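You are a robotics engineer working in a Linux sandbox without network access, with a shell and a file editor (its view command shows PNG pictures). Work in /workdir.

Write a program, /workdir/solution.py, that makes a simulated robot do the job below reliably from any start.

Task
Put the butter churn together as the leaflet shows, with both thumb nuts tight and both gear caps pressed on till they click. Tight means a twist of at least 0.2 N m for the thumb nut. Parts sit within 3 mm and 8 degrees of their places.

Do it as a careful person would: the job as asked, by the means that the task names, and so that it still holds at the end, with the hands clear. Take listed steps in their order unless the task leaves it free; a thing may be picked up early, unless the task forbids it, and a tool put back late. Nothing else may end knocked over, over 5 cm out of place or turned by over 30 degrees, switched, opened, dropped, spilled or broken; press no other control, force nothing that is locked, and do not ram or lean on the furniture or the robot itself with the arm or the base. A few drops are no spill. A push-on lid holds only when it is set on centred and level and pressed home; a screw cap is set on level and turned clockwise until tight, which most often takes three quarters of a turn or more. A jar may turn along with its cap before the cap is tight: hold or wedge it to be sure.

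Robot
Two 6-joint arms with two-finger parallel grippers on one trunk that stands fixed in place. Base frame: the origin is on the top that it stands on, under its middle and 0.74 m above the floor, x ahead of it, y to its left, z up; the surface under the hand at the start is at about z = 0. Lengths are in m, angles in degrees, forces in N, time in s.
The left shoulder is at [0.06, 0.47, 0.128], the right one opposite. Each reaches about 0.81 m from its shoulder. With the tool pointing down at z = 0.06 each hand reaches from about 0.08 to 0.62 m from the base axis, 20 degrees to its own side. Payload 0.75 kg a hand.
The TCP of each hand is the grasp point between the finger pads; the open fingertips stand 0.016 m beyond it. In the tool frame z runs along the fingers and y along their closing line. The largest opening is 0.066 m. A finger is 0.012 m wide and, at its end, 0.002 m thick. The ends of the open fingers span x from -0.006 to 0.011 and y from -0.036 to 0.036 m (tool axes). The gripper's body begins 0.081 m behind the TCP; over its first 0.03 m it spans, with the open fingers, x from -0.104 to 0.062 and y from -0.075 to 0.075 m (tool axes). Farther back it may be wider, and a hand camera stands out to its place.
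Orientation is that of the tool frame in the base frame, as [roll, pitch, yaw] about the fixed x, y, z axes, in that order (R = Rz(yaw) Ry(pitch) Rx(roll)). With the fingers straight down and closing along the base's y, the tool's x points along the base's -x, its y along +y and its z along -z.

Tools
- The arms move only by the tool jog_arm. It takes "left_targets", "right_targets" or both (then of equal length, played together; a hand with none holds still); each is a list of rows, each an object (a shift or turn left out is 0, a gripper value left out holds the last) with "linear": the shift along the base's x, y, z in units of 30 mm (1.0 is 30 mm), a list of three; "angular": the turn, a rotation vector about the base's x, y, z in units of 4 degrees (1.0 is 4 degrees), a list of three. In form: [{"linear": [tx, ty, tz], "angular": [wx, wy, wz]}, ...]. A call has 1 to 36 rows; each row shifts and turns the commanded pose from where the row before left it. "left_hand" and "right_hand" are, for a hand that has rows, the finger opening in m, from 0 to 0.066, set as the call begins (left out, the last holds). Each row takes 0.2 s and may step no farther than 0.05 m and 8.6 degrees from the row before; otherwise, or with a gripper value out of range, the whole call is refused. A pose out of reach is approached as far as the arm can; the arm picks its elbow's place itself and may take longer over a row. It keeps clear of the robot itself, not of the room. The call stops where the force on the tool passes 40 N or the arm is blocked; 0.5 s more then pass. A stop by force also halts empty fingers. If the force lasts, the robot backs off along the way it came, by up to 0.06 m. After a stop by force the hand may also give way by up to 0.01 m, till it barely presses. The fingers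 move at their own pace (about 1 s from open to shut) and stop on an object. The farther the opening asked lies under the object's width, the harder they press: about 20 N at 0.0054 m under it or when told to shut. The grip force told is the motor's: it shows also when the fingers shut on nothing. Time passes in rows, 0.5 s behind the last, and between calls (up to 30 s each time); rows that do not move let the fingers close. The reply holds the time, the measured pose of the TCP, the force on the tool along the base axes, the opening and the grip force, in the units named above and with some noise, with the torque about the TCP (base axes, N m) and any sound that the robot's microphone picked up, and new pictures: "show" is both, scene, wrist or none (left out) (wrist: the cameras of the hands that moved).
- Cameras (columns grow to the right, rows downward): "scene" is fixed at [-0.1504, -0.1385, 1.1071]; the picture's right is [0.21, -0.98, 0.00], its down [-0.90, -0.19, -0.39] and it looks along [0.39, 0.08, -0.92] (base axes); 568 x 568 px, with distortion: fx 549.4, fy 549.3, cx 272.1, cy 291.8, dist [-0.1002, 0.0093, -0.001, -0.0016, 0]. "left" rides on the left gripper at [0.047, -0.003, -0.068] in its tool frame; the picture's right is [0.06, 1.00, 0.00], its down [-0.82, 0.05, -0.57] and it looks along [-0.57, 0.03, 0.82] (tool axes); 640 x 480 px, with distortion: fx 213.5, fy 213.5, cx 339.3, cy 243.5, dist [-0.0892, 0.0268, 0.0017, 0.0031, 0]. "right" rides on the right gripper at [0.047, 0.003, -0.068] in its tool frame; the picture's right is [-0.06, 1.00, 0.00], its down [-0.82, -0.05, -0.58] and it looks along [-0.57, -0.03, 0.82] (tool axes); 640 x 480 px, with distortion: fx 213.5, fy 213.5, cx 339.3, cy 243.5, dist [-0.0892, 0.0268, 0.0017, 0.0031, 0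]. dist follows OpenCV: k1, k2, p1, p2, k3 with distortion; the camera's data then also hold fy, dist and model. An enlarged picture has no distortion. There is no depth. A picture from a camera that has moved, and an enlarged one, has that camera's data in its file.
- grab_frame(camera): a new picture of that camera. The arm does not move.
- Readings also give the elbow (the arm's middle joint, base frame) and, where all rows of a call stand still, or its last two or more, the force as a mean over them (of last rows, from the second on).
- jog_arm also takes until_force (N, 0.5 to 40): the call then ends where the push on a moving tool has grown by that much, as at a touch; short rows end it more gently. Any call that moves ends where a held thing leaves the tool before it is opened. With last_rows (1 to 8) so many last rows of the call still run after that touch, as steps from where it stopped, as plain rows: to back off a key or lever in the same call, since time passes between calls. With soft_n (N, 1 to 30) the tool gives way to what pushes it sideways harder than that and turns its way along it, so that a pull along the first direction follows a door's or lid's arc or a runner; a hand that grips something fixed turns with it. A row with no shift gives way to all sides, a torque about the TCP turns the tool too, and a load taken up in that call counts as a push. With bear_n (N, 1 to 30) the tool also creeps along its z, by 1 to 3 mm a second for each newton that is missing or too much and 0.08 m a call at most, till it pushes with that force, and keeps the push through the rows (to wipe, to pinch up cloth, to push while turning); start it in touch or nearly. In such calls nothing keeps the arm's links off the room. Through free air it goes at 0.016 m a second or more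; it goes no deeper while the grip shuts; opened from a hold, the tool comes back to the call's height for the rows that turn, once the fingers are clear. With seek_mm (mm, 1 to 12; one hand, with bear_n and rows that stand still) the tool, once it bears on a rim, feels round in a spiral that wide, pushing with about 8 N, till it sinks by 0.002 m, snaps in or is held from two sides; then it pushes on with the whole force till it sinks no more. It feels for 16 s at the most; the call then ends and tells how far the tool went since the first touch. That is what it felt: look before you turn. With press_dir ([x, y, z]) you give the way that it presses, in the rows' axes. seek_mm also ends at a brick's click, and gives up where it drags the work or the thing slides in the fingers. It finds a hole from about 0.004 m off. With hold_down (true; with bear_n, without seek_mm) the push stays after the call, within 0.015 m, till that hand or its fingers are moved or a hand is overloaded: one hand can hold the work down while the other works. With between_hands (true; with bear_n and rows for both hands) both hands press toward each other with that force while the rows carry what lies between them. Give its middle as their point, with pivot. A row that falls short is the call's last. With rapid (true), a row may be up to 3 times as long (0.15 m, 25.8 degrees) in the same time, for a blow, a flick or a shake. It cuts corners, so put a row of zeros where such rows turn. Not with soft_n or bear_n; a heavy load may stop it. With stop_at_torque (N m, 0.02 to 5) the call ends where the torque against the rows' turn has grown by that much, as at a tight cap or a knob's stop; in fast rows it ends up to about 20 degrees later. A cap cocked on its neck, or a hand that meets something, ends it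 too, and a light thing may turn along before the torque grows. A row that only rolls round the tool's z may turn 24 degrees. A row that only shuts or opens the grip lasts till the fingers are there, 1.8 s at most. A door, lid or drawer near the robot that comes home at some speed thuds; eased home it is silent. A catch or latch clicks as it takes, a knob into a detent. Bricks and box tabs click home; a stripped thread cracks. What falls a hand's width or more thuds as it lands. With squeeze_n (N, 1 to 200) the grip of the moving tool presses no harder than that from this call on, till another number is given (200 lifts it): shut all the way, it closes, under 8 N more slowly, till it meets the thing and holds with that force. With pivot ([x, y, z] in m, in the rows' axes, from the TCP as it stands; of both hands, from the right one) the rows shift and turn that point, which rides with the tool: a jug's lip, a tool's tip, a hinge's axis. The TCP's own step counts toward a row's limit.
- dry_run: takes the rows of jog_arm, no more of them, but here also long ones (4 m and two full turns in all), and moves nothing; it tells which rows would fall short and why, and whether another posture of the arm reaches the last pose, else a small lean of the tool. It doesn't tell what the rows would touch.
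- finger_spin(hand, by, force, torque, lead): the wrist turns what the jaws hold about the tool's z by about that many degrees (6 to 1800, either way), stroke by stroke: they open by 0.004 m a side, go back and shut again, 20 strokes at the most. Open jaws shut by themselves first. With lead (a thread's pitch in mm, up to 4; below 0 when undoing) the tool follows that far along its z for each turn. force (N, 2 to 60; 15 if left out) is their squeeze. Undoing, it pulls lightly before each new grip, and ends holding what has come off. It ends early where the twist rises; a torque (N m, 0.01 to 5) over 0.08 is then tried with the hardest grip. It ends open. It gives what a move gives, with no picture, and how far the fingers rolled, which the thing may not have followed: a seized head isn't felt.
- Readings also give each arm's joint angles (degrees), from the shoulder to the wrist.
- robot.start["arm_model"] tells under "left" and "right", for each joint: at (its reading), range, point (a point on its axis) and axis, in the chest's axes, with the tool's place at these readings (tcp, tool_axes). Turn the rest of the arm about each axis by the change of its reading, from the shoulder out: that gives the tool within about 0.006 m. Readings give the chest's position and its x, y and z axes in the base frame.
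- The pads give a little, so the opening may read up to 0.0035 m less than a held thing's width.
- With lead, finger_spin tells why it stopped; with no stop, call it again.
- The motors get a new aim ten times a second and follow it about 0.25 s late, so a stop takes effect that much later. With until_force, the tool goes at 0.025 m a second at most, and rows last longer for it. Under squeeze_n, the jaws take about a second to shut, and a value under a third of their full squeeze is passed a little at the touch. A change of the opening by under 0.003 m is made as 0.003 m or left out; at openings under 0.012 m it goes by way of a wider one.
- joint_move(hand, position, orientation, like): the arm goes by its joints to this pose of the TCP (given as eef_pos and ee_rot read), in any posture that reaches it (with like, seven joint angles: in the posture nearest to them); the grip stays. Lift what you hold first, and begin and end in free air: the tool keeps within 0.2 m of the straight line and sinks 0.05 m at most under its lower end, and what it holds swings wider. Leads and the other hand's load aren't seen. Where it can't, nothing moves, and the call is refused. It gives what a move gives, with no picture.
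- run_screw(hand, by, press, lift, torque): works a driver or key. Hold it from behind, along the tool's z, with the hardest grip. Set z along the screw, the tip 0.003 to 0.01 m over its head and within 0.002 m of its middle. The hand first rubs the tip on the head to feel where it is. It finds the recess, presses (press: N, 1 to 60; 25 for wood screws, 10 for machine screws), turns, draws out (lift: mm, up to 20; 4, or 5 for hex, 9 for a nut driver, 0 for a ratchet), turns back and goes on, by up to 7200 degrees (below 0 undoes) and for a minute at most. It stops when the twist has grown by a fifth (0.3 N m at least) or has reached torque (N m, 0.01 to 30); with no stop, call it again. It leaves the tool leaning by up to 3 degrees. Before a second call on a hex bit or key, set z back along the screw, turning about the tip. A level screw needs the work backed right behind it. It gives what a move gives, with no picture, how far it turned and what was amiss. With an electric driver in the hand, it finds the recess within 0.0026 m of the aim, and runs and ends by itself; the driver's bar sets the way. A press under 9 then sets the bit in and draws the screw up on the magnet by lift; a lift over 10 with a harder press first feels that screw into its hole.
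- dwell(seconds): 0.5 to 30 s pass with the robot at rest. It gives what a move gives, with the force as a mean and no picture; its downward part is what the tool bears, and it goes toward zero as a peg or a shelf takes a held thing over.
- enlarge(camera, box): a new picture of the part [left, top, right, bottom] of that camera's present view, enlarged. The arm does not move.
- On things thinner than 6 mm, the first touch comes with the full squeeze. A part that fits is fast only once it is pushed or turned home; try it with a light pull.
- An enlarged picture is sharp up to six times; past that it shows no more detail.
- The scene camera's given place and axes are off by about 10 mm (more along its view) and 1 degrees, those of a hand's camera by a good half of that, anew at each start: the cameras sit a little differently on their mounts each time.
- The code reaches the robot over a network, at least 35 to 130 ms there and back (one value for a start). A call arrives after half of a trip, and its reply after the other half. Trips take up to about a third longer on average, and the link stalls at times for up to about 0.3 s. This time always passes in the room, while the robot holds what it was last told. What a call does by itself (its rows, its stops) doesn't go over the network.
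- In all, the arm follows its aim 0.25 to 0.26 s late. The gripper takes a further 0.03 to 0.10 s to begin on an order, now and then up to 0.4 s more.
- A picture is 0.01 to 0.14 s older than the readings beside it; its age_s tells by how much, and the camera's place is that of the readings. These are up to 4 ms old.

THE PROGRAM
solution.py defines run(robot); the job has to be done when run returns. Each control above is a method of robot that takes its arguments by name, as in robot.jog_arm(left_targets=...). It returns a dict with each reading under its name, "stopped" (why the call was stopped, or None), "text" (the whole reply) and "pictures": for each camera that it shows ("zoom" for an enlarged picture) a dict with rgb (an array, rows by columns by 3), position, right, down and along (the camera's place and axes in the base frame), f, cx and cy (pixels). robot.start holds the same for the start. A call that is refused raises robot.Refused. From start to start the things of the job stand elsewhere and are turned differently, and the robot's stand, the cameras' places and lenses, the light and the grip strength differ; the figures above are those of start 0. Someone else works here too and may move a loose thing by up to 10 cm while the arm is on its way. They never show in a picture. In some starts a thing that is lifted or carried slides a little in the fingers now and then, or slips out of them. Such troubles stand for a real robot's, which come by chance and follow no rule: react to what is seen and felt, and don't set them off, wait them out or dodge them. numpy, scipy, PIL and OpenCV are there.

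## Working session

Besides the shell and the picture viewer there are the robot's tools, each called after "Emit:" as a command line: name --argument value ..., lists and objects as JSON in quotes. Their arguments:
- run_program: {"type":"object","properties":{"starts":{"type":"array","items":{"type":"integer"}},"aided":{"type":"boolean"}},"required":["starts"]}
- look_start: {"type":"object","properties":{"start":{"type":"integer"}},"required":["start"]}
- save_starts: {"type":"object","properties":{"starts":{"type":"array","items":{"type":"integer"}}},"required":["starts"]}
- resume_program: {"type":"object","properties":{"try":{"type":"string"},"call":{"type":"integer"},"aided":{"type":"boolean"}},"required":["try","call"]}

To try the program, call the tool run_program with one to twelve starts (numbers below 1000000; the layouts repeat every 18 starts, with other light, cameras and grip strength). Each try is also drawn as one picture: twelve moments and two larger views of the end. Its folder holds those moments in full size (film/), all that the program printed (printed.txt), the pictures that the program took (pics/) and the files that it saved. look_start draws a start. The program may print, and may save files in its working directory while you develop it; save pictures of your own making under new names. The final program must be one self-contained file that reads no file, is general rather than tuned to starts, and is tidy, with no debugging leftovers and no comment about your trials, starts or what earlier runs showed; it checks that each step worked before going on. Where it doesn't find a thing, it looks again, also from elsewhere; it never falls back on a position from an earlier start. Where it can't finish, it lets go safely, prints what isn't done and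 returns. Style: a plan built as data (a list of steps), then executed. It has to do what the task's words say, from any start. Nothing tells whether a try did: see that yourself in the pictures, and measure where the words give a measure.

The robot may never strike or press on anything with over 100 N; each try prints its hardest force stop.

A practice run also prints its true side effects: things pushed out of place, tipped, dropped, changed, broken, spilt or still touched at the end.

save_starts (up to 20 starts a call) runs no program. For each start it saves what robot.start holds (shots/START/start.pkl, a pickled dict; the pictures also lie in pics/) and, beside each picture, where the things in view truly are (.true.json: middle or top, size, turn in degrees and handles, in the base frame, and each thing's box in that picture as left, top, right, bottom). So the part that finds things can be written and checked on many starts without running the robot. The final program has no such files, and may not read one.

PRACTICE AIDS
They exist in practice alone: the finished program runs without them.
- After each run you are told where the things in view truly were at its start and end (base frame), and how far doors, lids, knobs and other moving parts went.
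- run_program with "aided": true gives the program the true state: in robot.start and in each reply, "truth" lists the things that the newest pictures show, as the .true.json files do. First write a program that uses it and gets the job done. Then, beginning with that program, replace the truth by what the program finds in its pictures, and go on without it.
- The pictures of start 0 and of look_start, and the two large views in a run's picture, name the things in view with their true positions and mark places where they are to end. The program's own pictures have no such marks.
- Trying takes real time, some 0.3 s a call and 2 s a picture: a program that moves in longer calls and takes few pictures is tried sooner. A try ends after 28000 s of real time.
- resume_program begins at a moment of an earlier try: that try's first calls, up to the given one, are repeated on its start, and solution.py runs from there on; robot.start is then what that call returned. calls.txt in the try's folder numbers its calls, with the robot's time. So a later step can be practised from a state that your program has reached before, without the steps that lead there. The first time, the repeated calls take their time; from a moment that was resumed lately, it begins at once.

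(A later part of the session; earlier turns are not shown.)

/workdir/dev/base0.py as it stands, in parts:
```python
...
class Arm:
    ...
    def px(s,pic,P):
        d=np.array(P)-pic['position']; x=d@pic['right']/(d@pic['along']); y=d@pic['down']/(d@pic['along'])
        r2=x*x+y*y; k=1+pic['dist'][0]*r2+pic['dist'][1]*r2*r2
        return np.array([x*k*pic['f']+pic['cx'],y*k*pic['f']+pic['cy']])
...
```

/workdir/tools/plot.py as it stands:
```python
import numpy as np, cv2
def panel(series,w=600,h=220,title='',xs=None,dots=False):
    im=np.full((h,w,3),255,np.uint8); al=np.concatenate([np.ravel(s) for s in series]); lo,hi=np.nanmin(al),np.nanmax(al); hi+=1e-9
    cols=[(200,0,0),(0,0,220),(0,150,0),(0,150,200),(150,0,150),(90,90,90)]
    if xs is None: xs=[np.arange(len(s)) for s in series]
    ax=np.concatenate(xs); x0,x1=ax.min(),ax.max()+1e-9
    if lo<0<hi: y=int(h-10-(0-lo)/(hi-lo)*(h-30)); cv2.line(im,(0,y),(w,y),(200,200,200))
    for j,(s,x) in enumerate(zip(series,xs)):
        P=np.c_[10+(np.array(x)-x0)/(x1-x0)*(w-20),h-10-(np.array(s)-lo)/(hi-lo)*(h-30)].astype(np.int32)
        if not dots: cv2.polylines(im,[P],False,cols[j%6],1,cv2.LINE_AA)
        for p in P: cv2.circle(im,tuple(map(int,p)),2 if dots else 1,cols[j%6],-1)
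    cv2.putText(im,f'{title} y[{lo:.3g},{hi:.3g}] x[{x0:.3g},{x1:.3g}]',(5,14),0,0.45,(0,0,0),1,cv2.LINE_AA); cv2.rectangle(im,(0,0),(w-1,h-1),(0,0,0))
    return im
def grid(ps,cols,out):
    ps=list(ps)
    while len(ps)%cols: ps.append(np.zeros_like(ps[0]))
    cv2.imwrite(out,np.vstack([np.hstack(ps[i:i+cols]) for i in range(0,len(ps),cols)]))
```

View /tmp/p.png

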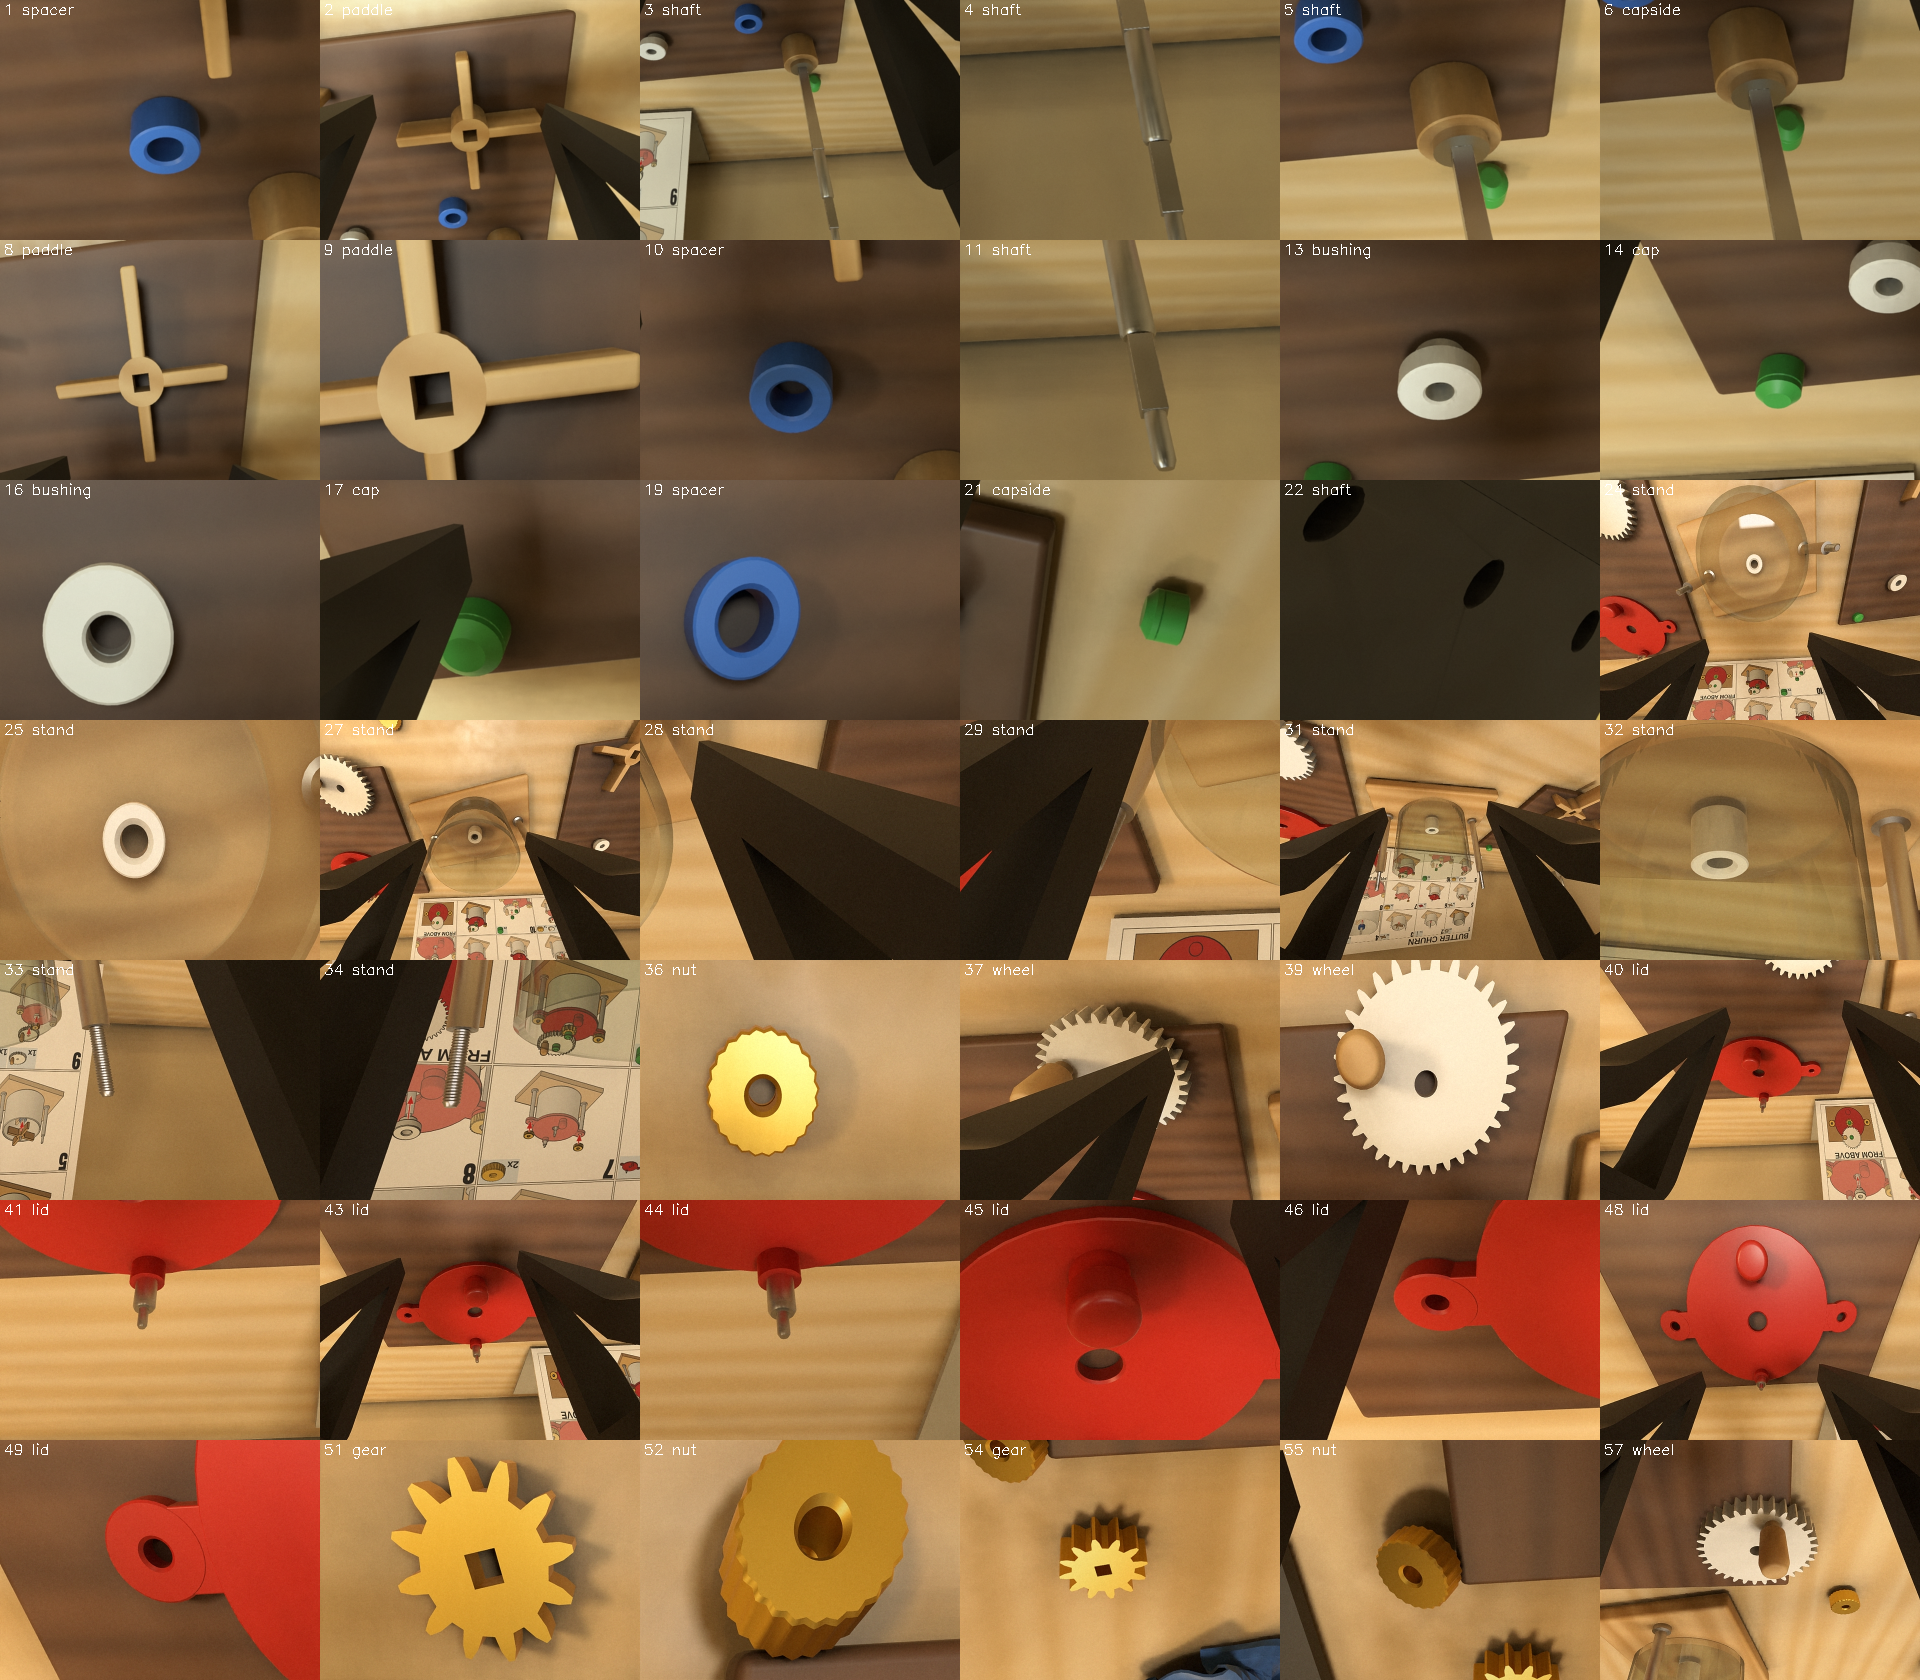

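```bash
cd /workdir; mkdir -p src; cat > src/00_head.py <<'E'
"""Assembles the butter churn as its leaflet shows.

Lengths are in mm and poses are 4 x 4 matrices. Every part has an edge model that is fitted to
enlarged pictures of the hand cameras: where it lies, how it sits in the fingers and whether it
has gone home. The job itself is the list PLAN at the end of the file.
"""
from dataclasses import dataclass

import cv2
import numpy as np
from scipy.spatial.transform import Rotation

cv2.setNumThreads(1)


# ---------------------------------------------------------------- poses

X, Y, Z = np.eye(3)


def unit(v):
    v = np.asarray(v, float)
    return v / np.maximum(np.linalg.norm(v, axis=-1, keepdims=True), 1e-12)


def rotation(vector):
    """The rotation matrix of a rotation vector in radians."""
    return cv2.Rodrigues(np.asarray(vector, float))[0]


def rotation_vector(matrix):
    return Rotation.from_matrix(matrix[:3, :3]).as_rotvec()


def pose(position=(0, 0, 0), axes=None):
    result = np.eye(4)
    result[:3, 3] = position
    if axes is not None:
        result[:3, :3] = axes[:3, :3]
    return result


def shift(x=0.0, y=0.0, z=0.0):
    return pose((x, y, z))


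def turn(axis, degrees):
    return pose(axes=rotation(unit(axis) * np.radians(degrees)))


def inverse(frame):
    return pose(-frame[:3, :3].T @ frame[:3, 3], frame[:3, :3].T)


def apply(frame, points):
    return np.asarray(points, float) @ frame[:3, :3].T + frame[:3, 3]


def moved(frame, step):
    """The frame after a step (shift, rotation vector) in its own axes."""
    return frame @ pose(step[:3], rotation(step[3:]))


def difference(frame, other):
    """The step in the frame's own axes that leads to the other frame."""
    relative = inverse(frame) @ other
    return np.r_[relative[:3, 3], rotation_vector(relative)]


def angle_between(a, b):
    return np.degrees(np.arccos(np.clip(unit(a) @ unit(b), -1, 1)))


def swing(a, b):
    """The smallest turn that takes direction a to direction b."""
    axis = np.cross(a, b)
    return turn(axis if np.linalg.norm(axis) > 1e-9 else X, angle_between(a, b))


def heading(frame):
    return np.degrees(np.arctan2(frame[1, 0] - frame[0, 1], frame[0, 0] + frame[1, 1]))


def wrapped(degrees, period=360.0):
    return (degrees + period / 2) % period - period / 2


def polar(radius, degrees):
    angle = np.radians(degrees)
    return np.stack(np.broadcast_arrays(radius * np.cos(angle), radius * np.sin(angle)), -1)
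E
cat > src/10_shape.py <<'E'


# ---------------------------------------------------------------- edge models

class Shape:
    """A rigid thing: sample points on its edges, and the solids that may hide them.

    An edge sample holds the centre of its rounding, its tangent, the normals of its two faces,
    the radius of the rounding and a weight. A sample on a round flank has no face normals; the
    sign of its radius tells which of the two outlines it stands for.
    """

    def __init__(self, spacing):
        self.spacing = spacing
        self.edges = np.zeros((0, 14))
        self.tubes = []
        self.prisms = []

    def _add(self, points, tangents, first, second, radius, weight):
        points, tangents, first, second = np.broadcast_arrays(points, tangents, first, second)
        centres = points - radius * (first + second) / (1 + np.sum(first * second, 1))[:, None]
        rest = np.tile([radius, weight], (len(points), 1))
        if weight > 0:
            self.edges = np.vstack([self.edges, np.hstack([centres, tangents, first, second, rest])])

    def _stations(self, length, least=1):
        count = max(least, int(round(length / self.spacing)))
        return (np.arange(count)[:, None] + 0.5) / count

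    def turned(self, outer, inner=(), at=(0, 0), weight=1.0, solid=True):
        """A body of revolution from the bottom up: rows of radius, height[, rounding[, weight]]."""
        outer, inner = ([tuple(row) + (0.0, 1.0)[len(row) - 2:] for row in rows] for rows in (outer, inner))
        core = inner[::-1] or [(0, outer[-1][1], 0, 0), (0, outer[0][1], 0, 0)]
        profile = np.array(outer + core, float)
        sides = np.roll(profile[:, :2], -1, 0) - profile[:, :2]
        normals = unit(sides[:, ::-1] * [1, -1])
        centre = np.r_[at, 0.0]
        for i, (radius, height, rounding, share) in enumerate(profile):
            around = 360 * self._stations(2 * np.pi * radius, 16)[:, 0]
            out = np.c_[polar(1, around), 0 * around]
            first, second = (out * n[0] + Z * n[1] for n in (normals[i - 1], normals[i]))
            self._add(centre + radius * out + height * Z, np.cross(Z, out), first, second, rounding, share * weight)
        for (r0, z0, *_), (r1, z1, *_) in zip(outer, outer[1:]):
            if z1 - z0 > 2.5 and abs(r1 - r0) < 0.2 * (z1 - z0):
                along = 0.1 + 0.8 * self._stations(z1 - z0, 2)
                for radius in (r0 + r1) / 2 * np.array([1, -1]):
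                    self._add(centre + (z0 + along * (z1 - z0)) * Z, Z, 0 * Z, 0 * Z, radius, weight)
        levels = np.unique(profile[:, 1]) if solid else []
        for z0, z1 in zip(levels, levels[1:]):
            ends = [z0 + 1e-6, z1 - 1e-6]
            outside, bore = (np.interp(ends, *np.array(rows)[:, 1::-1].T) for rows in (outer, core[::-1]))
            self.tubes.append((*at, z0, z1, outside.min(), bore.max()))
        return self

    def prism(self, loops, z0, z1, rounding=0.0, weight=1.0, upright=True):
        """Outlines drawn up from z0 to z1: the outer one counter-clockwise, holes clockwise."""
        walls = []
        for loop in loops:
            start = np.c_[loop, np.zeros(len(loop))]
            sides = np.roll(start, -1, 0) - start
            normals = unit(np.cross(sides, Z))
            walls.append(np.c_[start[:, :2], sides[:, :2]])
            for i, (corner, side, normal) in enumerate(zip(start, sides, normals)):
                length = np.linalg.norm(side)
                along = corner + side * (0.5 + (self._stations(length) - 0.5) * (1 - 2 * rounding / length))
                self._add(along + z1 * Z, unit(side), normal, Z, rounding, weight)
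                self._add(along + z0 * Z, unit(side), normal, -Z, rounding, weight / 2)
                if upright and np.cross(normals[i - 1], normal)[2] > 0.5:
                    heights = z0 + (0.1 + 0.8 * self._stations(z1 - z0)) * (z1 - z0)
                    self._add(corner + heights * Z, Z, normals[i - 1], normal, rounding, weight)
        self.prisms.append((np.vstack(walls), z0, z1, rounding))
        return self

    def joined(self, other, place=np.eye(4), weight=1.0):
        """This shape together with another that stands upright at the given place."""
        both = Shape(self.spacing)
        edges = other.edges.copy()
        edges[:, :12] = (edges[:, :12].reshape(-1, 3) @ place[:3, :3].T).reshape(-1, 12)
        edges[:, :3] += place[:3, 3]
        edges[:, 13] *= weight
        flat, (dx, dy, dz) = place[:2, :2], place[:3, 3]
        both.edges = np.vstack([self.edges, edges[edges[:, 13] > 0]])
        both.tubes = self.tubes + [(*(flat @ [x, y] + [dx, dy]), z0 + dz, z1 + dz, radius, bore)
                                   for x, y, z0, z1, radius, bore in other.tubes]
        both.prisms = self.prisms + [(np.c_[w[:, :2] @ flat.T + [dx, dy], w[:, 2:] @ flat.T], z0 + dz, z1 + dz, r)
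                                     for w, z0, z1, r in other.prisms]
        return both

    def hides(self, points, eye):
        """Which of the points lie behind or in a solid, seen from the eye (own frame)."""
        hidden = np.zeros(len(points), bool)
        rays = eye - points
        climb = np.where(np.abs(rays[:, 2]) < 1e-6, 1e-6, rays[:, 2])

        def within(z0, z1):
            ends = np.clip(np.sort((np.array([[z0], [z1]]) - points[:, 2]) / climb, 0), 0, 1)
            which = np.flatnonzero((ends[1] > ends[0]) & ~hidden)
            first, last = (points[which, :2] + end[which, None] * rays[which, :2] for end in ends)
            return which, first, last - first

        for x, y, z0, z1, radius, bore in self.tubes:
            which, start, run = within(z0, z1)
            start = start - [x, y]
            share = np.clip(-np.sum(start * run, 1) / (np.sum(run * run, 1) + 1e-12), 0, 1)
            nearest = np.linalg.norm(start + share[:, None] * run, axis=1)
            farthest = np.maximum(np.linalg.norm(start, axis=1), np.linalg.norm(start + run, axis=1))
            hidden[which] = (nearest < radius) & (farthest > bore)
        for walls, z0, z1, _ in self.prisms:
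            which, start, run = within(z0, z1)
            run = run + 1e-6
            dx, dy = walls[:, 0] - start[:, :1], walls[:, 1] - start[:, 1:]
            across = run[:, :1] * walls[:, 3] - run[:, 1:] * walls[:, 2] + 1e-15
            on_ray = (dx * walls[:, 3] - dy * walls[:, 2]) / across
            on_wall = (dx * run[:, 1:] - dy * run[:, :1]) / across
            crossing = (on_wall >= 0) & (on_wall < 1) & (on_ray > 0)
            hidden[which] = (crossing & (on_ray < 1)).any(1) | (crossing.sum(1) % 2 == 1)
        return hidden

    def outline(self, eye):
        """The edges that show from the eye: points, tangents, outward normals, weights, and
        whether each is a silhouette."""
        centre, tangent, first, second = (self.edges[:, i:i + 3] for i in (0, 3, 6, 9))
        radius, weight = self.edges[:, 12:].T
        sight = unit(centre - eye)
        side = unit(np.cross(tangent, sight))
        middle = first + second
        flank = ~middle.any(1)
        facing = np.c_[np.sum(first * sight, 1), np.sum(second * sight, 1)] < 0
        contour = flank | (facing[:, 0] != facing[:, 1])
        side *= np.where(flank, np.sign(radius), np.sign(np.sum(side * middle, 1)))[:, None]
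        outward = np.where(contour[:, None], side, unit(middle))
        points = centre + np.abs(radius)[:, None] * outward
        weight = weight * np.where(contour, 1.0, np.where(radius > 0.45, 0.15, 0.6))
        shown = np.flatnonzero((flank | facing.any(1)) & (np.abs(np.sum(tangent * sight, 1)) < 0.98))
        clear = points + outward * np.where(flank, 0.2, 0.2 + 0.45 * radius)[:, None]
        shown = shown[~self.hides(clear[shown], eye)]
        return points[shown], tangent[shown], outward[shown], weight[shown], contour[shown]


def rectangle(length, width):
    return np.array([[1, -1], [1, 1], [-1, 1], [-1, -1]]) * [length / 2, width / 2]


def toothed(count, tooth):
    """The outline of a gear; a half tooth is given from the root up as radius and half width."""
    radius, half = np.array(tooth, float).T
    spread = np.degrees(np.arcsin(half / radius))
    angles = np.arange(count)[:, None] * 360 / count + np.r_[-spread, spread[::-1]]
    return polar(np.r_[radius, radius[::-1]], angles).reshape(-1, 2)
E
cat > src/20_view.py <<'E'


# ---------------------------------------------------------------- pictures and fitting

class View:
    """One picture with its lens; `frame` is the camera's pose."""

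    def __init__(self, picture, frame=None):
        self.rgb = picture["rgb"]
        self.height, self.width = self.rgb.shape[:2]
        self.focal = np.array([picture["f"], picture.get("fy", picture["f"])])
        self.centre = np.array([picture["cx"], picture["cy"]])
        self.distortion = np.array(picture.get("dist", np.zeros(5)), float)
        axes = np.c_[picture["right"], picture["down"], picture["along"]]
        self.frame = frame if frame is not None else pose(
            np.array(picture["position"]) * 1000, Rotation.from_matrix(axes).as_matrix())
        self.blurs = {}

    @property
    def eye(self):
        return self.frame[:3, 3]

    def blurred(self, sigma):
        if sigma not in self.blurs:
            self.blurs[sigma] = cv2.GaussianBlur(self.rgb.astype(np.float32), (0, 0), sigma)
        return self.blurs[sigma]

    def project(self, points):
        local = (np.asarray(points, float) - self.eye) @ self.frame[:3, :3]
        x, y = np.moveaxis(local[..., :2] / np.maximum(local[..., 2:], 1e-3), -1, 0)
        if self.distortion.any():
            k1, k2, p1, p2, k3 = self.distortion
            square = np.minimum(x * x + y * y, 8.0)
            gain = 1 + square * (k1 + square * (k2 + square * k3))
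            x, y = (x * gain + 2 * p1 * x * y + p2 * (square + 2 * x * x),
                    y * gain + 2 * p2 * x * y + p1 * (square + 2 * y * y))
        return np.stack([x, y], -1) * self.focal + self.centre

    def rays(self, pixels):
        flat = ((np.asarray(pixels, float) - self.centre) / self.focal).reshape(-1, 1, 2)
        if self.distortion.any():
            flat = cv2.undistortPointsIter(flat, np.eye(3), self.distortion, None, None, (3, 30, 1e-7))
        return unit(np.c_[flat[:, 0], np.ones(len(flat))]) @ self.frame[:3, :3].T

    def on_level(self, pixel, height):
        ray = self.rays(pixel)[0]
        return self.eye + ray * (height - self.eye[2]) / ray[2]

    def inside(self, pixels, margin=3):
        return np.all((pixels > margin) & (pixels < np.array([self.width, self.height]) - 1 - margin), -1)

    def colours(self, pixels, sigma=1.0):
        grid = np.asarray(pixels, np.float32)
        found = cv2.remap(self.blurred(sigma), grid.reshape(len(grid), -1, 2), None, cv2.INTER_LINEAR,
                          borderMode=cv2.BORDER_REPLICATE)
        return found.reshape(grid.shape[:-1] + (3,))

    def scale(self, point):
        """Pixels for each mm at that point."""
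        ray = unit(point - self.eye)
        return np.linalg.norm(self.project(point + unit(np.cross(ray, self.frame[:3, 1]))) - self.project(point))


class Trace:
    """The model's edges in one view, and the picture's edges that lie beside them."""

    def __init__(self, view, shape, place, screens=(), limit=500):
        self.view = view
        points, tangents, outward, weight, contour = shape.outline(apply(inverse(place), view.eye))
        world = apply(place, points)
        keep = np.flatnonzero(view.inside(view.project(world)))
        for screen, frame in screens:
            back = inverse(frame)
            keep = keep[~screen.hides(apply(back, world[keep]), apply(back, view.eye))]
        if len(keep) > limit:
            keep = keep[np.linspace(0, len(keep) - 1, limit).astype(int)]
        self.points, self.weight, self.contour = points[keep], weight[keep], contour[keep]
        self.pixels = view.project(world[keep])
        self.along = unit(view.project(apply(place, self.points + 0.1 * tangents[keep])) - self.pixels)
        self.normals = self.along[:, ::-1] * [1, -1]
        out = view.project(apply(place, self.points + 0.1 * outward[keep])) - self.pixels
        self.normals *= np.where(np.sum(out * self.normals, 1) < 0, -1, 1)[:, None]
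        self.offsets = self.strength = None

    def search(self, reach):
        """Finds the steps in colour across each edge, up to `reach` pixels to both sides."""
        pitch = max(1, int(reach / 7))
        stations = np.arange(-int(reach / pitch) - 2, int(reach / pitch) + 3) * pitch
        line = self.pixels[:, None] + stations[:, None] * self.normals[:, None]
        sigma = 0.8 * min(pitch, 3)
        profile = sum(self.view.colours(line + k * pitch * self.along[:, None], sigma) for k in (-1.5, 0, 1.5)) / 3
        slope = np.linalg.norm(profile[:, 2:] - profile[:, :-2], axis=2)
        before, here, after = slope[:, :-2], slope[:, 1:-1], slope[:, 2:]
        peak = (here > before) & (here >= after)
        self.offsets = stations[2:-2] + pitch * peak * (after - before) / (2 * (2 * here - before - after) + 1e-6)
        contrast = here / (np.linalg.norm(profile[:, 2:-2], axis=2) + 40)
        self.strength = peak * contrast ** 2 / (contrast ** 2 + 0.05 ** 2) * (0.75 + 0.25 * np.minimum(contrast / 0.3, 1))
        return self

    def pulls(self, place, width):
        """For each sample: how far the picture's edge lies off it, and how surely."""
        drift = np.sum((self.view.project(apply(place, self.points)) - self.pixels) * self.normals, 1)
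        gaps = self.offsets - drift[:, None]
        votes = self.strength * np.exp(-0.5 * (gaps / width) ** 2)
        total = votes.sum(1)
        return np.sum(votes * gaps, 1) / (total + 1e-9), total / (total + 0.15), votes.max(1)

    def jacobian(self, place):
        base = self.view.project(apply(place, self.points))
        slopes = np.stack([np.sum((self.view.project(apply(place, self.points + 0.01 * axis)) - base)
                                  * self.normals, 1) * 100 for axis in (X, Y, Z)], 1)
        return np.c_[slopes, np.cross(self.points, slopes)]


@dataclass
class Fit:
    place: np.ndarray
    score: float
    count: float
    information: np.ndarray


def firmness(across, along, tilt, spin):
    """The information matrix of a guess that is good to so many mm and degrees (own axes)."""
    return np.diag(np.r_[across, across, along, np.radians([tilt, tilt, spin])] ** -2.0)


def fit(views, shape, place, prior, reaches=(14, 7, 4, 3), screens=(), anchor=None):
    """Moves the shape till its edges lie on those of the pictures."""
    anchor = place if anchor is None else anchor
    score, count, information = 0.0, 0.0, np.zeros((6, 6))
    for reach in reaches:
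        traces = [Trace(view, shape, place, screens) for view in views]
        traces = [trace.search(reach) for trace in traces if len(trace.points)]
        if not traces:
            return Fit(place, 0.0, 0.0, np.zeros((6, 6)))
        slopes = np.vstack([trace.jacobian(place) for trace in traces])
        weight = np.concatenate([trace.weight for trace in traces])
        for width in reach * np.array([0.5, 0.45, 0.4, 0.35, 0.3]):
            gaps, trust, best = np.hstack([trace.pulls(place, width) for trace in traces])
            weighted = slopes.T * weight * trust / (4 * width ** 2)
            information = weighted @ slopes
            step = np.linalg.solve(information + prior, weighted @ gaps + prior @ difference(place, anchor))
            place = moved(place, step)
        count = weight.sum()
        score = weight @ best / count
    return Fit(place, score, count, information)


def slide(view, shape, place, reach, screens=(), keep=1):
    """Tries the shape at all shifts across the line of sight, up to `reach` mm; gives the best
    places, each with its score."""
    trace = Trace(view, shape, place, screens, limit=160)
    if len(trace.points) < 8:
        return []
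    middle = apply(place, trace.points.mean(0))
    scale = view.scale(middle)
    pitch = int(np.clip(round(np.ptp(trace.pixels, axis=0).max() / 60), 1, 4))
    span = int(min(reach * scale, 250) / pitch) + 1
    layers = edge_layers(view, pitch, span)
    total = np.zeros((2 * span + 1, 2 * span + 1), np.float32)
    kinds = np.round(np.arctan2(trace.normals[:, 1], trace.normals[:, 0]) / np.pi * len(layers)).astype(int)
    for (u, v), kind, weight in zip(np.round(trace.pixels / pitch).astype(int), kinds, trace.weight):
        total += weight * layers[kind % len(layers)][v:v + 2 * span + 1, u:u + 2 * span + 1]
    total /= trace.weight.sum()
    rows, columns = np.nonzero(total == cv2.dilate(total, np.ones((7, 7))))
    found = []
    for i in np.argsort(-total[rows, columns])[:keep]:
        ray = view.rays(view.project(middle) + (np.array([columns[i], rows[i]]) - span) * pitch)[0]
        offset = view.eye + ray * np.linalg.norm(middle - view.eye) - middle
        found.append((float(total[rows[i], columns[i]]), pose(offset) @ place))
    return found


def edge_layers(view, pitch, border):
    """For eight directions: how clearly the thinned picture has an edge across it nearby."""
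    if ("layers", pitch) not in view.blurs:
        image = view.blurred(0.8 * pitch)[::pitch, ::pitch]
        level = np.linalg.norm(image, axis=2) + 40
        du, dv = (cv2.Sobel(image, cv2.CV_32F, *order, scale=0.25) for order in ((1, 0), (0, 1)))
        uu, vv, uv = (np.sum(a * b, 2) / level ** 2 for a, b in ((du, du), (dv, dv), (du, dv)))
        power = uu + vv
        clarity = power / (power + 0.06 ** 2)
        layers = []
        for c, s in polar(1, np.arange(8) * 22.5).astype(np.float32):
            layer = clarity * ((c * c * uu + 2 * c * s * uv + s * s * vv) / (power + 1e-9)) ** 4
            layers.append(cv2.GaussianBlur(layer, (0, 0), 0.8) - 0.5 * cv2.blur(layer, (15, 15)))
        view.blurs["layers", pitch] = layers
    return [np.pad(layer, border + 1)[1:, 1:] for layer in view.blurs["layers", pitch]]
E
cat > tools/lib.py <<'E'
import glob, pickle, sys, json, os
sys.path.insert(0,'/workdir/tools')
from plot import *
for f in sorted(glob.glob('/workdir/src/*.py')): exec(compile(open(f).read(),f,'exec'))
np.set_printoptions(precision=2,suppress=True,linewidth=200)
def draw(view,items,screens=(),im=None,k=1):
    if im is None: im=cv2.resize(view.rgb[...,::-1].copy(),None,fx=k,fy=k,interpolation=cv2.INTER_CUBIC)
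    for j,(shape,place) in enumerate(items):
        t=Trace(view,shape,place,screens,limit=3000)
        for p,w,c in zip(t.pixels,t.weight,t.contour):
            cv2.circle(im,tuple(((p+0.5)*k*16-8).astype(int).tolist()),14,[(0,255,0),(255,0,255),(255,255,0)][j%3] if c else (0,255,255),-1,cv2.LINE_AA,4)
    return im
def label(im,s): cv2.putText(im,s,(3,14),0,0.5,(0,0,0),3); cv2.putText(im,s,(3,14),0,0.5,(255,255,255),1); return im
def crop(im,c,w,h,out=None):
    u,v=int(c[0]-w/2),int(c[1]-h/2); M=np.float32([[1,0,-u],[0,1,-v]]); im=cv2.warpAffine(im,M,(int(w),int(h)))
    return im if out is None else cv2.resize(im,out,interpolation=cv2.INTER_AREA if out[0]<w else cv2.INTER_CUBIC)
E
cat > /tmp/p.py <<'E'
exec(open('/workdir/tools/lib.py').read())
D=pickle.load(open('runs/007_start2/geo.pkl','rb'))
def c(i,u,v,s): return label(crop(D[i]['pic']['rgb'][...,::-1].copy(),(u,v),s,s,(450,450)),f"{i} f={D[i]['pic']['f']:.0f} c=({u},{v}) s={s}")
grid([c(21,410,270,160),c(13,320,280,220),c(14,360,280,160),c(1,330,270,200),c(44,280,180,220),c(45,280,220,300),c(33,200,180,260),c(32,240,230,220)],4,'/tmp/p.png')
E
python3 /tmp/p.py
```

```text
(no output)
```

View /tmp/p.png

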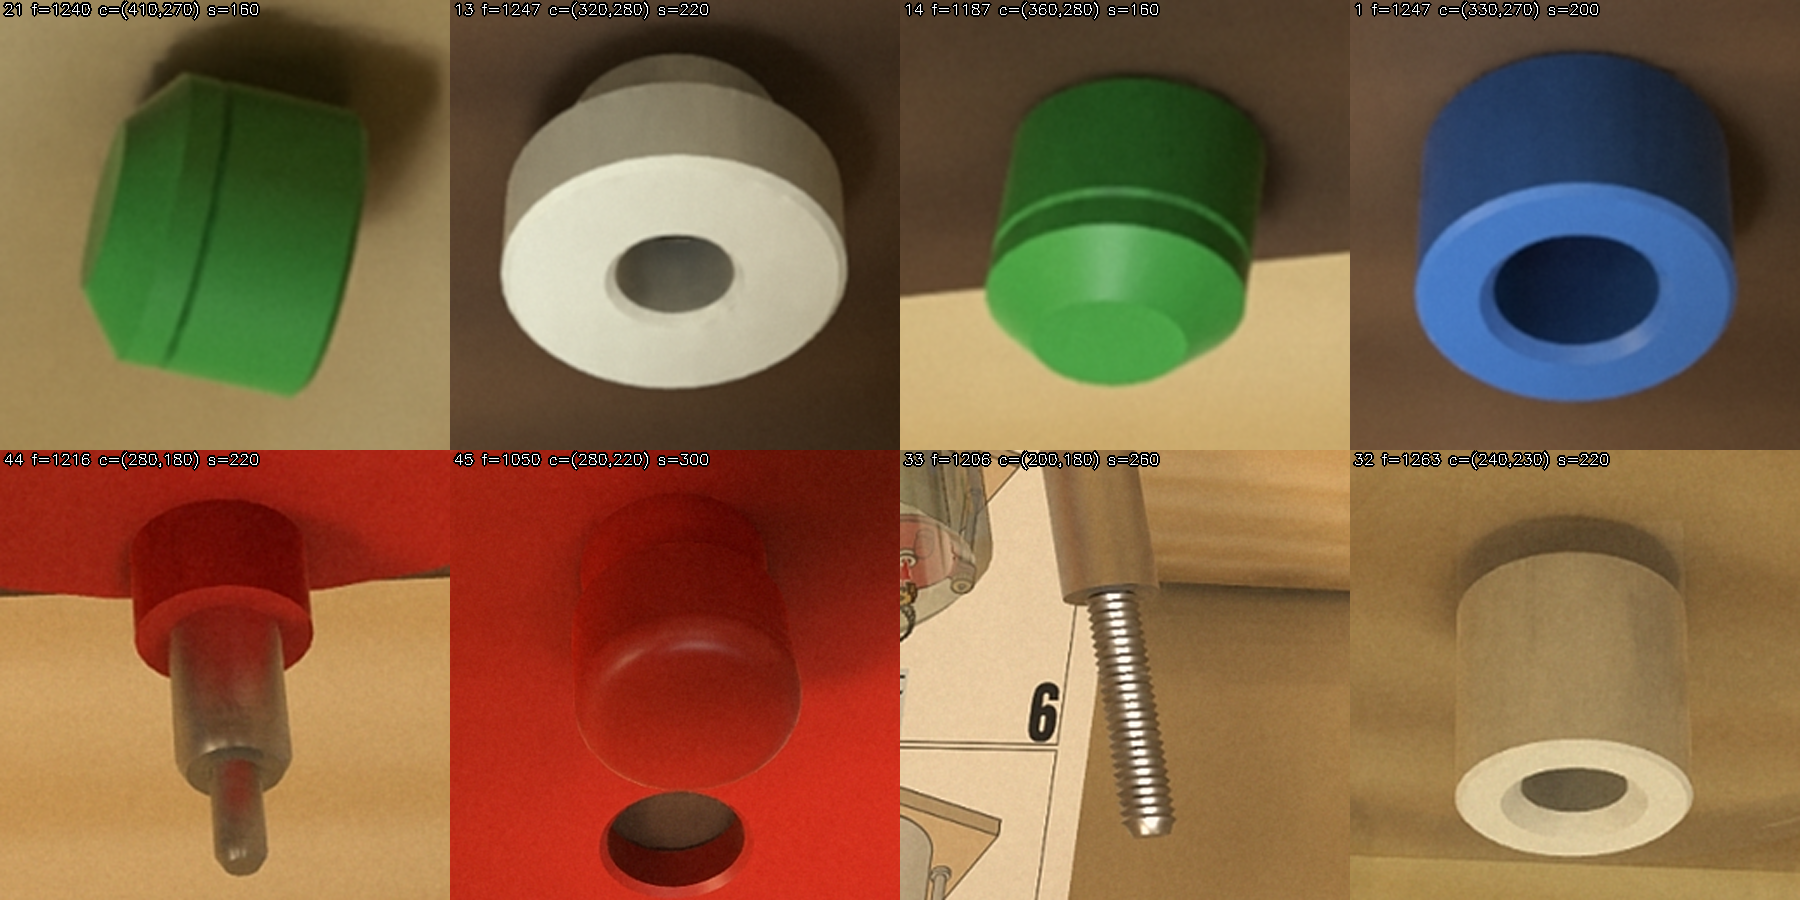

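```bash
cd /workdir; cat > tools/bundle.py <<'E'
exec(open('/workdir/tools/lib.py').read())
from scipy.spatial import cKDTree
def bundle(fn,P,free,groups,reaches=(8,5,4,3,3,2.5),prior=None,sig=1.0):
    """groups: list of dict(views,place[,screens])"""
    P=dict(P); P0=dict(P); prior=firmness(30,30,10,10) if prior is None else prior
    for reach in reaches:
      for rep in range(2):
        sh=fn(**P); alts=[fn(**{**P,k:P[k]+0.002}) for k in free]; n=len(free); G=len(groups)
        H=np.zeros((n+6*G,)*2); b=np.zeros(n+6*G); res=[]
        for gi,g in enumerate(groups):
            for v in g['views']:
                t=Trace(v,sh,g['place'],g.get('screens',()),limit=3000)
                if len(t.points)<3: continue
                t.search(reach); gaps,trust,best=t.pulls(g['place'],reach*0.35); Jp=t.jacobian(g['place'])
                eye=apply(inverse(g['place']),v.eye); J=np.zeros((len(gaps),n+6*G)); J[:,n+6*gi:n+6*gi+6]=Jp
                for k,a in enumerate(alts):
                    pts=a.outline(eye)[0]; d,i=cKDTree(pts).query(t.points); J[:,k]=np.where(d<0.02,np.sum((pts[i]-t.points)*Jp[:,:3],1)/0.002,0)
                w=t.weight*trust/(reach*0.35)**2/4; H+=(J.T*w)@J; b+=(J.T*w)@gaps; res+=list(gaps[best>0.3]); g['score']=t.weight@best/t.weight.sum()
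            s=slice(n+6*gi,n+6*gi+6); H[s,s]+=g.get('prior',prior)
            if 'anchor' in g: b[s]+=g.get('prior',prior)@difference(g['place'],g['anchor'])
        for k,key in enumerate(free): H[k,k]+=sig**-2; b[k]+=(P0[key]-P[key])*sig**-2*0.3
        x=np.linalg.solve(H,b)
        for k,key in enumerate(free): P[key]+=x[k]
        for gi,g in enumerate(groups): g['place']=moved(g['place'],x[n+6*gi:n+6*gi+6])
    sd=np.sqrt(np.diag(np.linalg.inv(H)))
    print(' '.join(f'{k}={P[k]:.2f}({sd[i]:.2f})' for i,k in enumerate(free)),'| rms %.2f'%np.std(res),'scores',np.array([g['score'] for g in groups]))
    return P
def init(D,idx,shape,place,reach=25,spins=(0,),prior=None):
    views=[View(D[i]['pic']) for i in idx]; best=None; prior=firmness(10,10,4,5) if prior is None else prior
    for sp in spins:
        for s,p in slide(views[0],shape,place@turn(Z,sp),reach,keep=3):
            f=fit(views[:1],shape,p,prior,(14,10,7,4))
            if len(views)>1: f=fit(views,shape,f.place,prior,(14,10,7,4))
            if best is None or f.score>best.score: best=f
    return dict(views=views,place=best.place,idx=idx,start=place)
def show(groups,shape,size=(400,300),fitbox=True):
    out=[]
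    for g in groups:
        for v in g['views']:
            im=draw(v,[(shape,g['place'])],k=2); px=Trace(v,shape,g['place']).pixels
            if len(px) and fitbox:
                lo,hi=px.min(0),px.max(0); h=min(max((hi-lo)[1],(hi-lo)[0]*0.75)*1.15+10,480); im=crop(im,lo+hi,h*2/0.75,h*2,size)
            else: im=cv2.resize(im,size,interpolation=cv2.INTER_AREA)
            out.append(im)
    return out
E
cat > tools/models0.py <<'E'
def spacer(r=11.8,b=6.2,h=14,c=1.1,o=0.5): return Shape(1.5).turned([(r-o,0,0,0),(r,o),(r,h-o),(r-o,h,0,.3)],[(b,0),(b,h-c),(b+c,h)])
def bushing(r=12.5,s=7.7,m=8,b=4.4,h=16,c=0.8,o=0.5): return Shape(1.5).turned([(s,0,.5),(s,m,0,0),(r,m),(r,h-o),(r-o,h,0,.3)],[(b,0),(b,h-c),(b+c,h)])
def cap(r=8.4,m=9,k=11,t=4.7,h=14): return Shape(1.0).turned([(r,0,.5),(r,k),(t,h)])
def nut(r=13.1,z0=2,h=14,b=3.2,c=1.2,o=0.6): return Shape(1.5).turned([(r-o,z0,0,0),(r,z0+o),(r,h-o),(r-o,h,0,.3)],[(b,z0),(b,h-c),(b+c,h)])
def gear(r0=11.9,r1=15,r2=17.2,w0=1.9,w1=1.7,w2=0.7,h=12,s=6.6): return Shape(1.5).prism([toothed(12,[(r0,w0),(r1,w1),(r2,w2)]),rectangle(s,s)[::-1]],0,h,upright=False)
def wheel(r0=36.9,r1=40,r2=42.2,w0=2.1,w1=1.7,w2=0.7,h=12,b=5.2,e=25,k=8,t=46,f=4): return Shape(2.5).prism([toothed(32,[(r0,w0),(r1,w1),(r2,w2)]),polar(b,-np.arange(24)*15)],0,h,upright=False).turned([(k,h+1,f),(k,t,f)],at=(e,0))
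def paddle(r=11,s=8.8,w=6,l=46,h=22,f=1,a=0,ha=22):
    sh=Shape(2.5).prism([polar(r,np.arange(24)*15),rectangle(s,s)[::-1]],0,h)
    for q in range(4): sh=sh.joined(Shape(2.5).prism([rectangle(l-8,w)+[(l+8)/2,0]],a,ha,f),turn(Z,90*q))
    return sh
def lid(r=63,h=6,e=80,er=11.5,eb=3.4,ec=1,b=8,bc=0.8,ky=-38,kr=10,kt=30,kf=3,ay=55,br=8,bt=14,ar=4.8,at=28,pr=2.3,pt=38,nw=16):
    sh=Shape(3).turned([(r,0),(r,h)],[(b,0),(b,h-bc),(b+bc,h)])
    for s in (1,-1):
        sh=sh.joined(Shape(2).turned([(er,0),(er,h)],[(eb,0),(eb,h-ec),(eb+ec,h)],at=(s*e,0)).prism([rectangle(14,nw)+[s*(e-14),0]],0,h))
    sh=sh.joined(Shape(2).turned([(kr-1,h),(kr-1,h+8,0,0),(kr,h+8,0,0),(kr,kt,kf)],at=(0,ky)))
    return sh.joined(Shape(1).turned([(br,h),(br,bt),(ar,bt),(ar,at,1),(pr,at),(pr,pt,1)],at=(0,ay)))
def stand(l=200,w=140,h=12,f=2.5,jr=58,jt=120,ji=55,br=11,b0=16,bt=38,bb=4.4,bc=2,e=80,fr=10,ft=15,pr=6,pt=120,sr=2.8,st=144):
    sh=Shape(5).prism([rectangle(l,w)],0,h,f)
    sh.turned([(jr,h),(jr,jt)],[(ji,h+4),(ji,jt)],solid=False)
    sh=sh.joined(Shape(2).turned([(br,b0),(br,bt,.5)],[(bb,b0),(bb,bt-bc),(bb+bc,bt)]))
    for s in (1,-1): sh=sh.joined(Shape(2.5).turned([(fr,h),(fr,ft),(pr,ft),(pr,pt),(sr,pt),(sr,st,1)],at=(s*e,0)))
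    return sh
def shaft(cr=10.5,c0=20,c1=23,s=8,z1=85,r=4,z2=107,s2=6,z3=120,pr=2.3,h=130,hr=14):
    sh=Shape(1.5).turned([(hr,-4),(hr,c0,2)]).turned([(cr,c0),(cr,c1)]).prism([rectangle(s,s)],c1,z1).turned([(r,z1),(r,z2,.5)]).prism([rectangle(s2,s2)],z2,z3).turned([(pr,z3),(pr,h,1)])
    return sh
E
cat > /tmp/p.py <<'E'
exec(open('/workdir/tools/bundle.py').read()); exec(open('/workdir/tools/models0.py').read())
import inspect
D=pickle.load(open('runs/007_start2/geo.pkl','rb'))
def dflt(f): return {k:v.default for k,v in inspect.signature(f).parameters.items()}
ims=[]
def do(fn,free,sets,spins=(0,)):
    gs=[init(D,idx,fn(),pl,spins=spins) for idx,pl in sets]; print(fn.__name__,end=': ')
    P=bundle(fn,dflt(fn),free.split(),gs); ims.extend(show(gs,fn(**P),(320,240)))
    for g in gs: print('    ',g['idx'],difference(g['start'],g['place'])*[1,1,1,57.3,57.3,57.3])
p=shift(340,283,12); do(spacer,'r b c o',[([1],p),([10],p),([19],p)])
p=shift(369,193,12); do(bushing,'s m b h c o',[([13],p),([16],p)])
do(cap,'r k t',[([14],shift(429,148,12)),([21],shift(472,355,8)@turn(Z,-92)@turn(Y,87)@shift(z=-7))],spins=(0,))
do(nut,'z0 b c o',[([36],shift(166,-151,0))])
p=shift(234,-500,0)@turn(Z,-171); do(gear,'r0 r1 r2 w0 w1 w2 s',[([51],p),([54],p)],spins=(0,15))
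p=shift(242,-251,12)@turn(Z,-112); do(wheel,'r0 r1 r2 w0 w1 w2 h b e k f',[([39],p),([57],p)])
p=shift(255,298,12)@turn(Z,-86); do(paddle,'r s w h f a ha',[([2],p),([8,9],p)])
grid(ims,5,'/tmp/p.png')
E
time python3 /tmp/p.py
```

```text
spacer: r=11.95(0.15) b=6.21(0.09) c=0.99(0.05) o=0.63(0.05) | rms 0.38 scores [0.74 0.69 0.7 ]
     [1] [ 4.23  0.74  3.69 -2.07 -2.05  2.93]
     [10] [ 8.18 -3.42  1.42 -1.77 -2.22  4.19]
     [19] [  4.25 -11.59  -3.72  -1.04  -2.53   3.87]
bushing: s=8.03(0.27) m=7.44(0.34) b=4.32(0.04) h=14.92(0.34) c=0.73(0.06) o=0.63(0.06) | rms 0.23 scores [0.83 0.79]
     [13] [ 4.22 -0.89  2.83 -1.97 -2.29 -3.32]
     [16] [  6.23 -10.66  -1.97  -1.91  -2.7    0.01]
cap: r=8.35(0.11) k=10.97(0.12) t=4.91(0.16) | rms 0.52 scores [0.72 0.43]
     [14] [  4.79   5.63   7.83  -1.67  -2.01 -15.89]
     [21] [ 12.39  17.47  14.29 -10.64 -13.03 -28.21]
nut: z0=1.80(0.84) b=3.55(0.06) c=1.03(0.08) o=0.00(0.09) | rms 0.59 scores [0.58]
     [36] [  1.53 -10.15  -5.7   -1.04  -0.47  -0.01]
gear: r0=12.20(0.19) r1=15.08(0.33) r2=17.27(0.27) w0=1.93(0.06) w1=1.54(0.09) w2=0.62(0.06) s=5.94(0.12) | rms 0.11 scores [0.9  0.89]
     [51] [ 0.53 -0.53 -1.48 -0.91 -1.74 -0.99]
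     [54] [ 8.28  0.75 -3.27 -0.64 -2.1  -0.9 ]
wheel: r0=37.19(0.41) r1=40.04(0.96) r2=42.45(0.46) w0=1.99(0.60) w1=1.70(0.61) w2=0.82(0.63) h=11.91(0.33) b=4.89(0.16) e=25.23(0.28) k=8.36(0.12) f=4.64(0.49) | rms 0.67 scores [0.19 0.34]
     [39] [10.42 -0.94 -3.5  -3.31 -1.33 -1.14]
     [57] [ 4.68  5.37  1.55  1.34  1.42 -0.18]
paddle: r=12.05(0.10) s=8.81(0.19) w=6.90(0.11) h=22.54(0.60) f=0.43(0.41) a=0.66(0.62) ha=21.75(0.58) | rms 0.45 scores [0.84 0.08]
     [2] [ 7.45  4.37 -2.05  2.44 -2.25  5.19]
     [8, 9] [ 5.97  2.25  6.91  3.88  0.87 -1.53]
real	0m5.322s
user	0m5.329s
sys	0m0.168s
```

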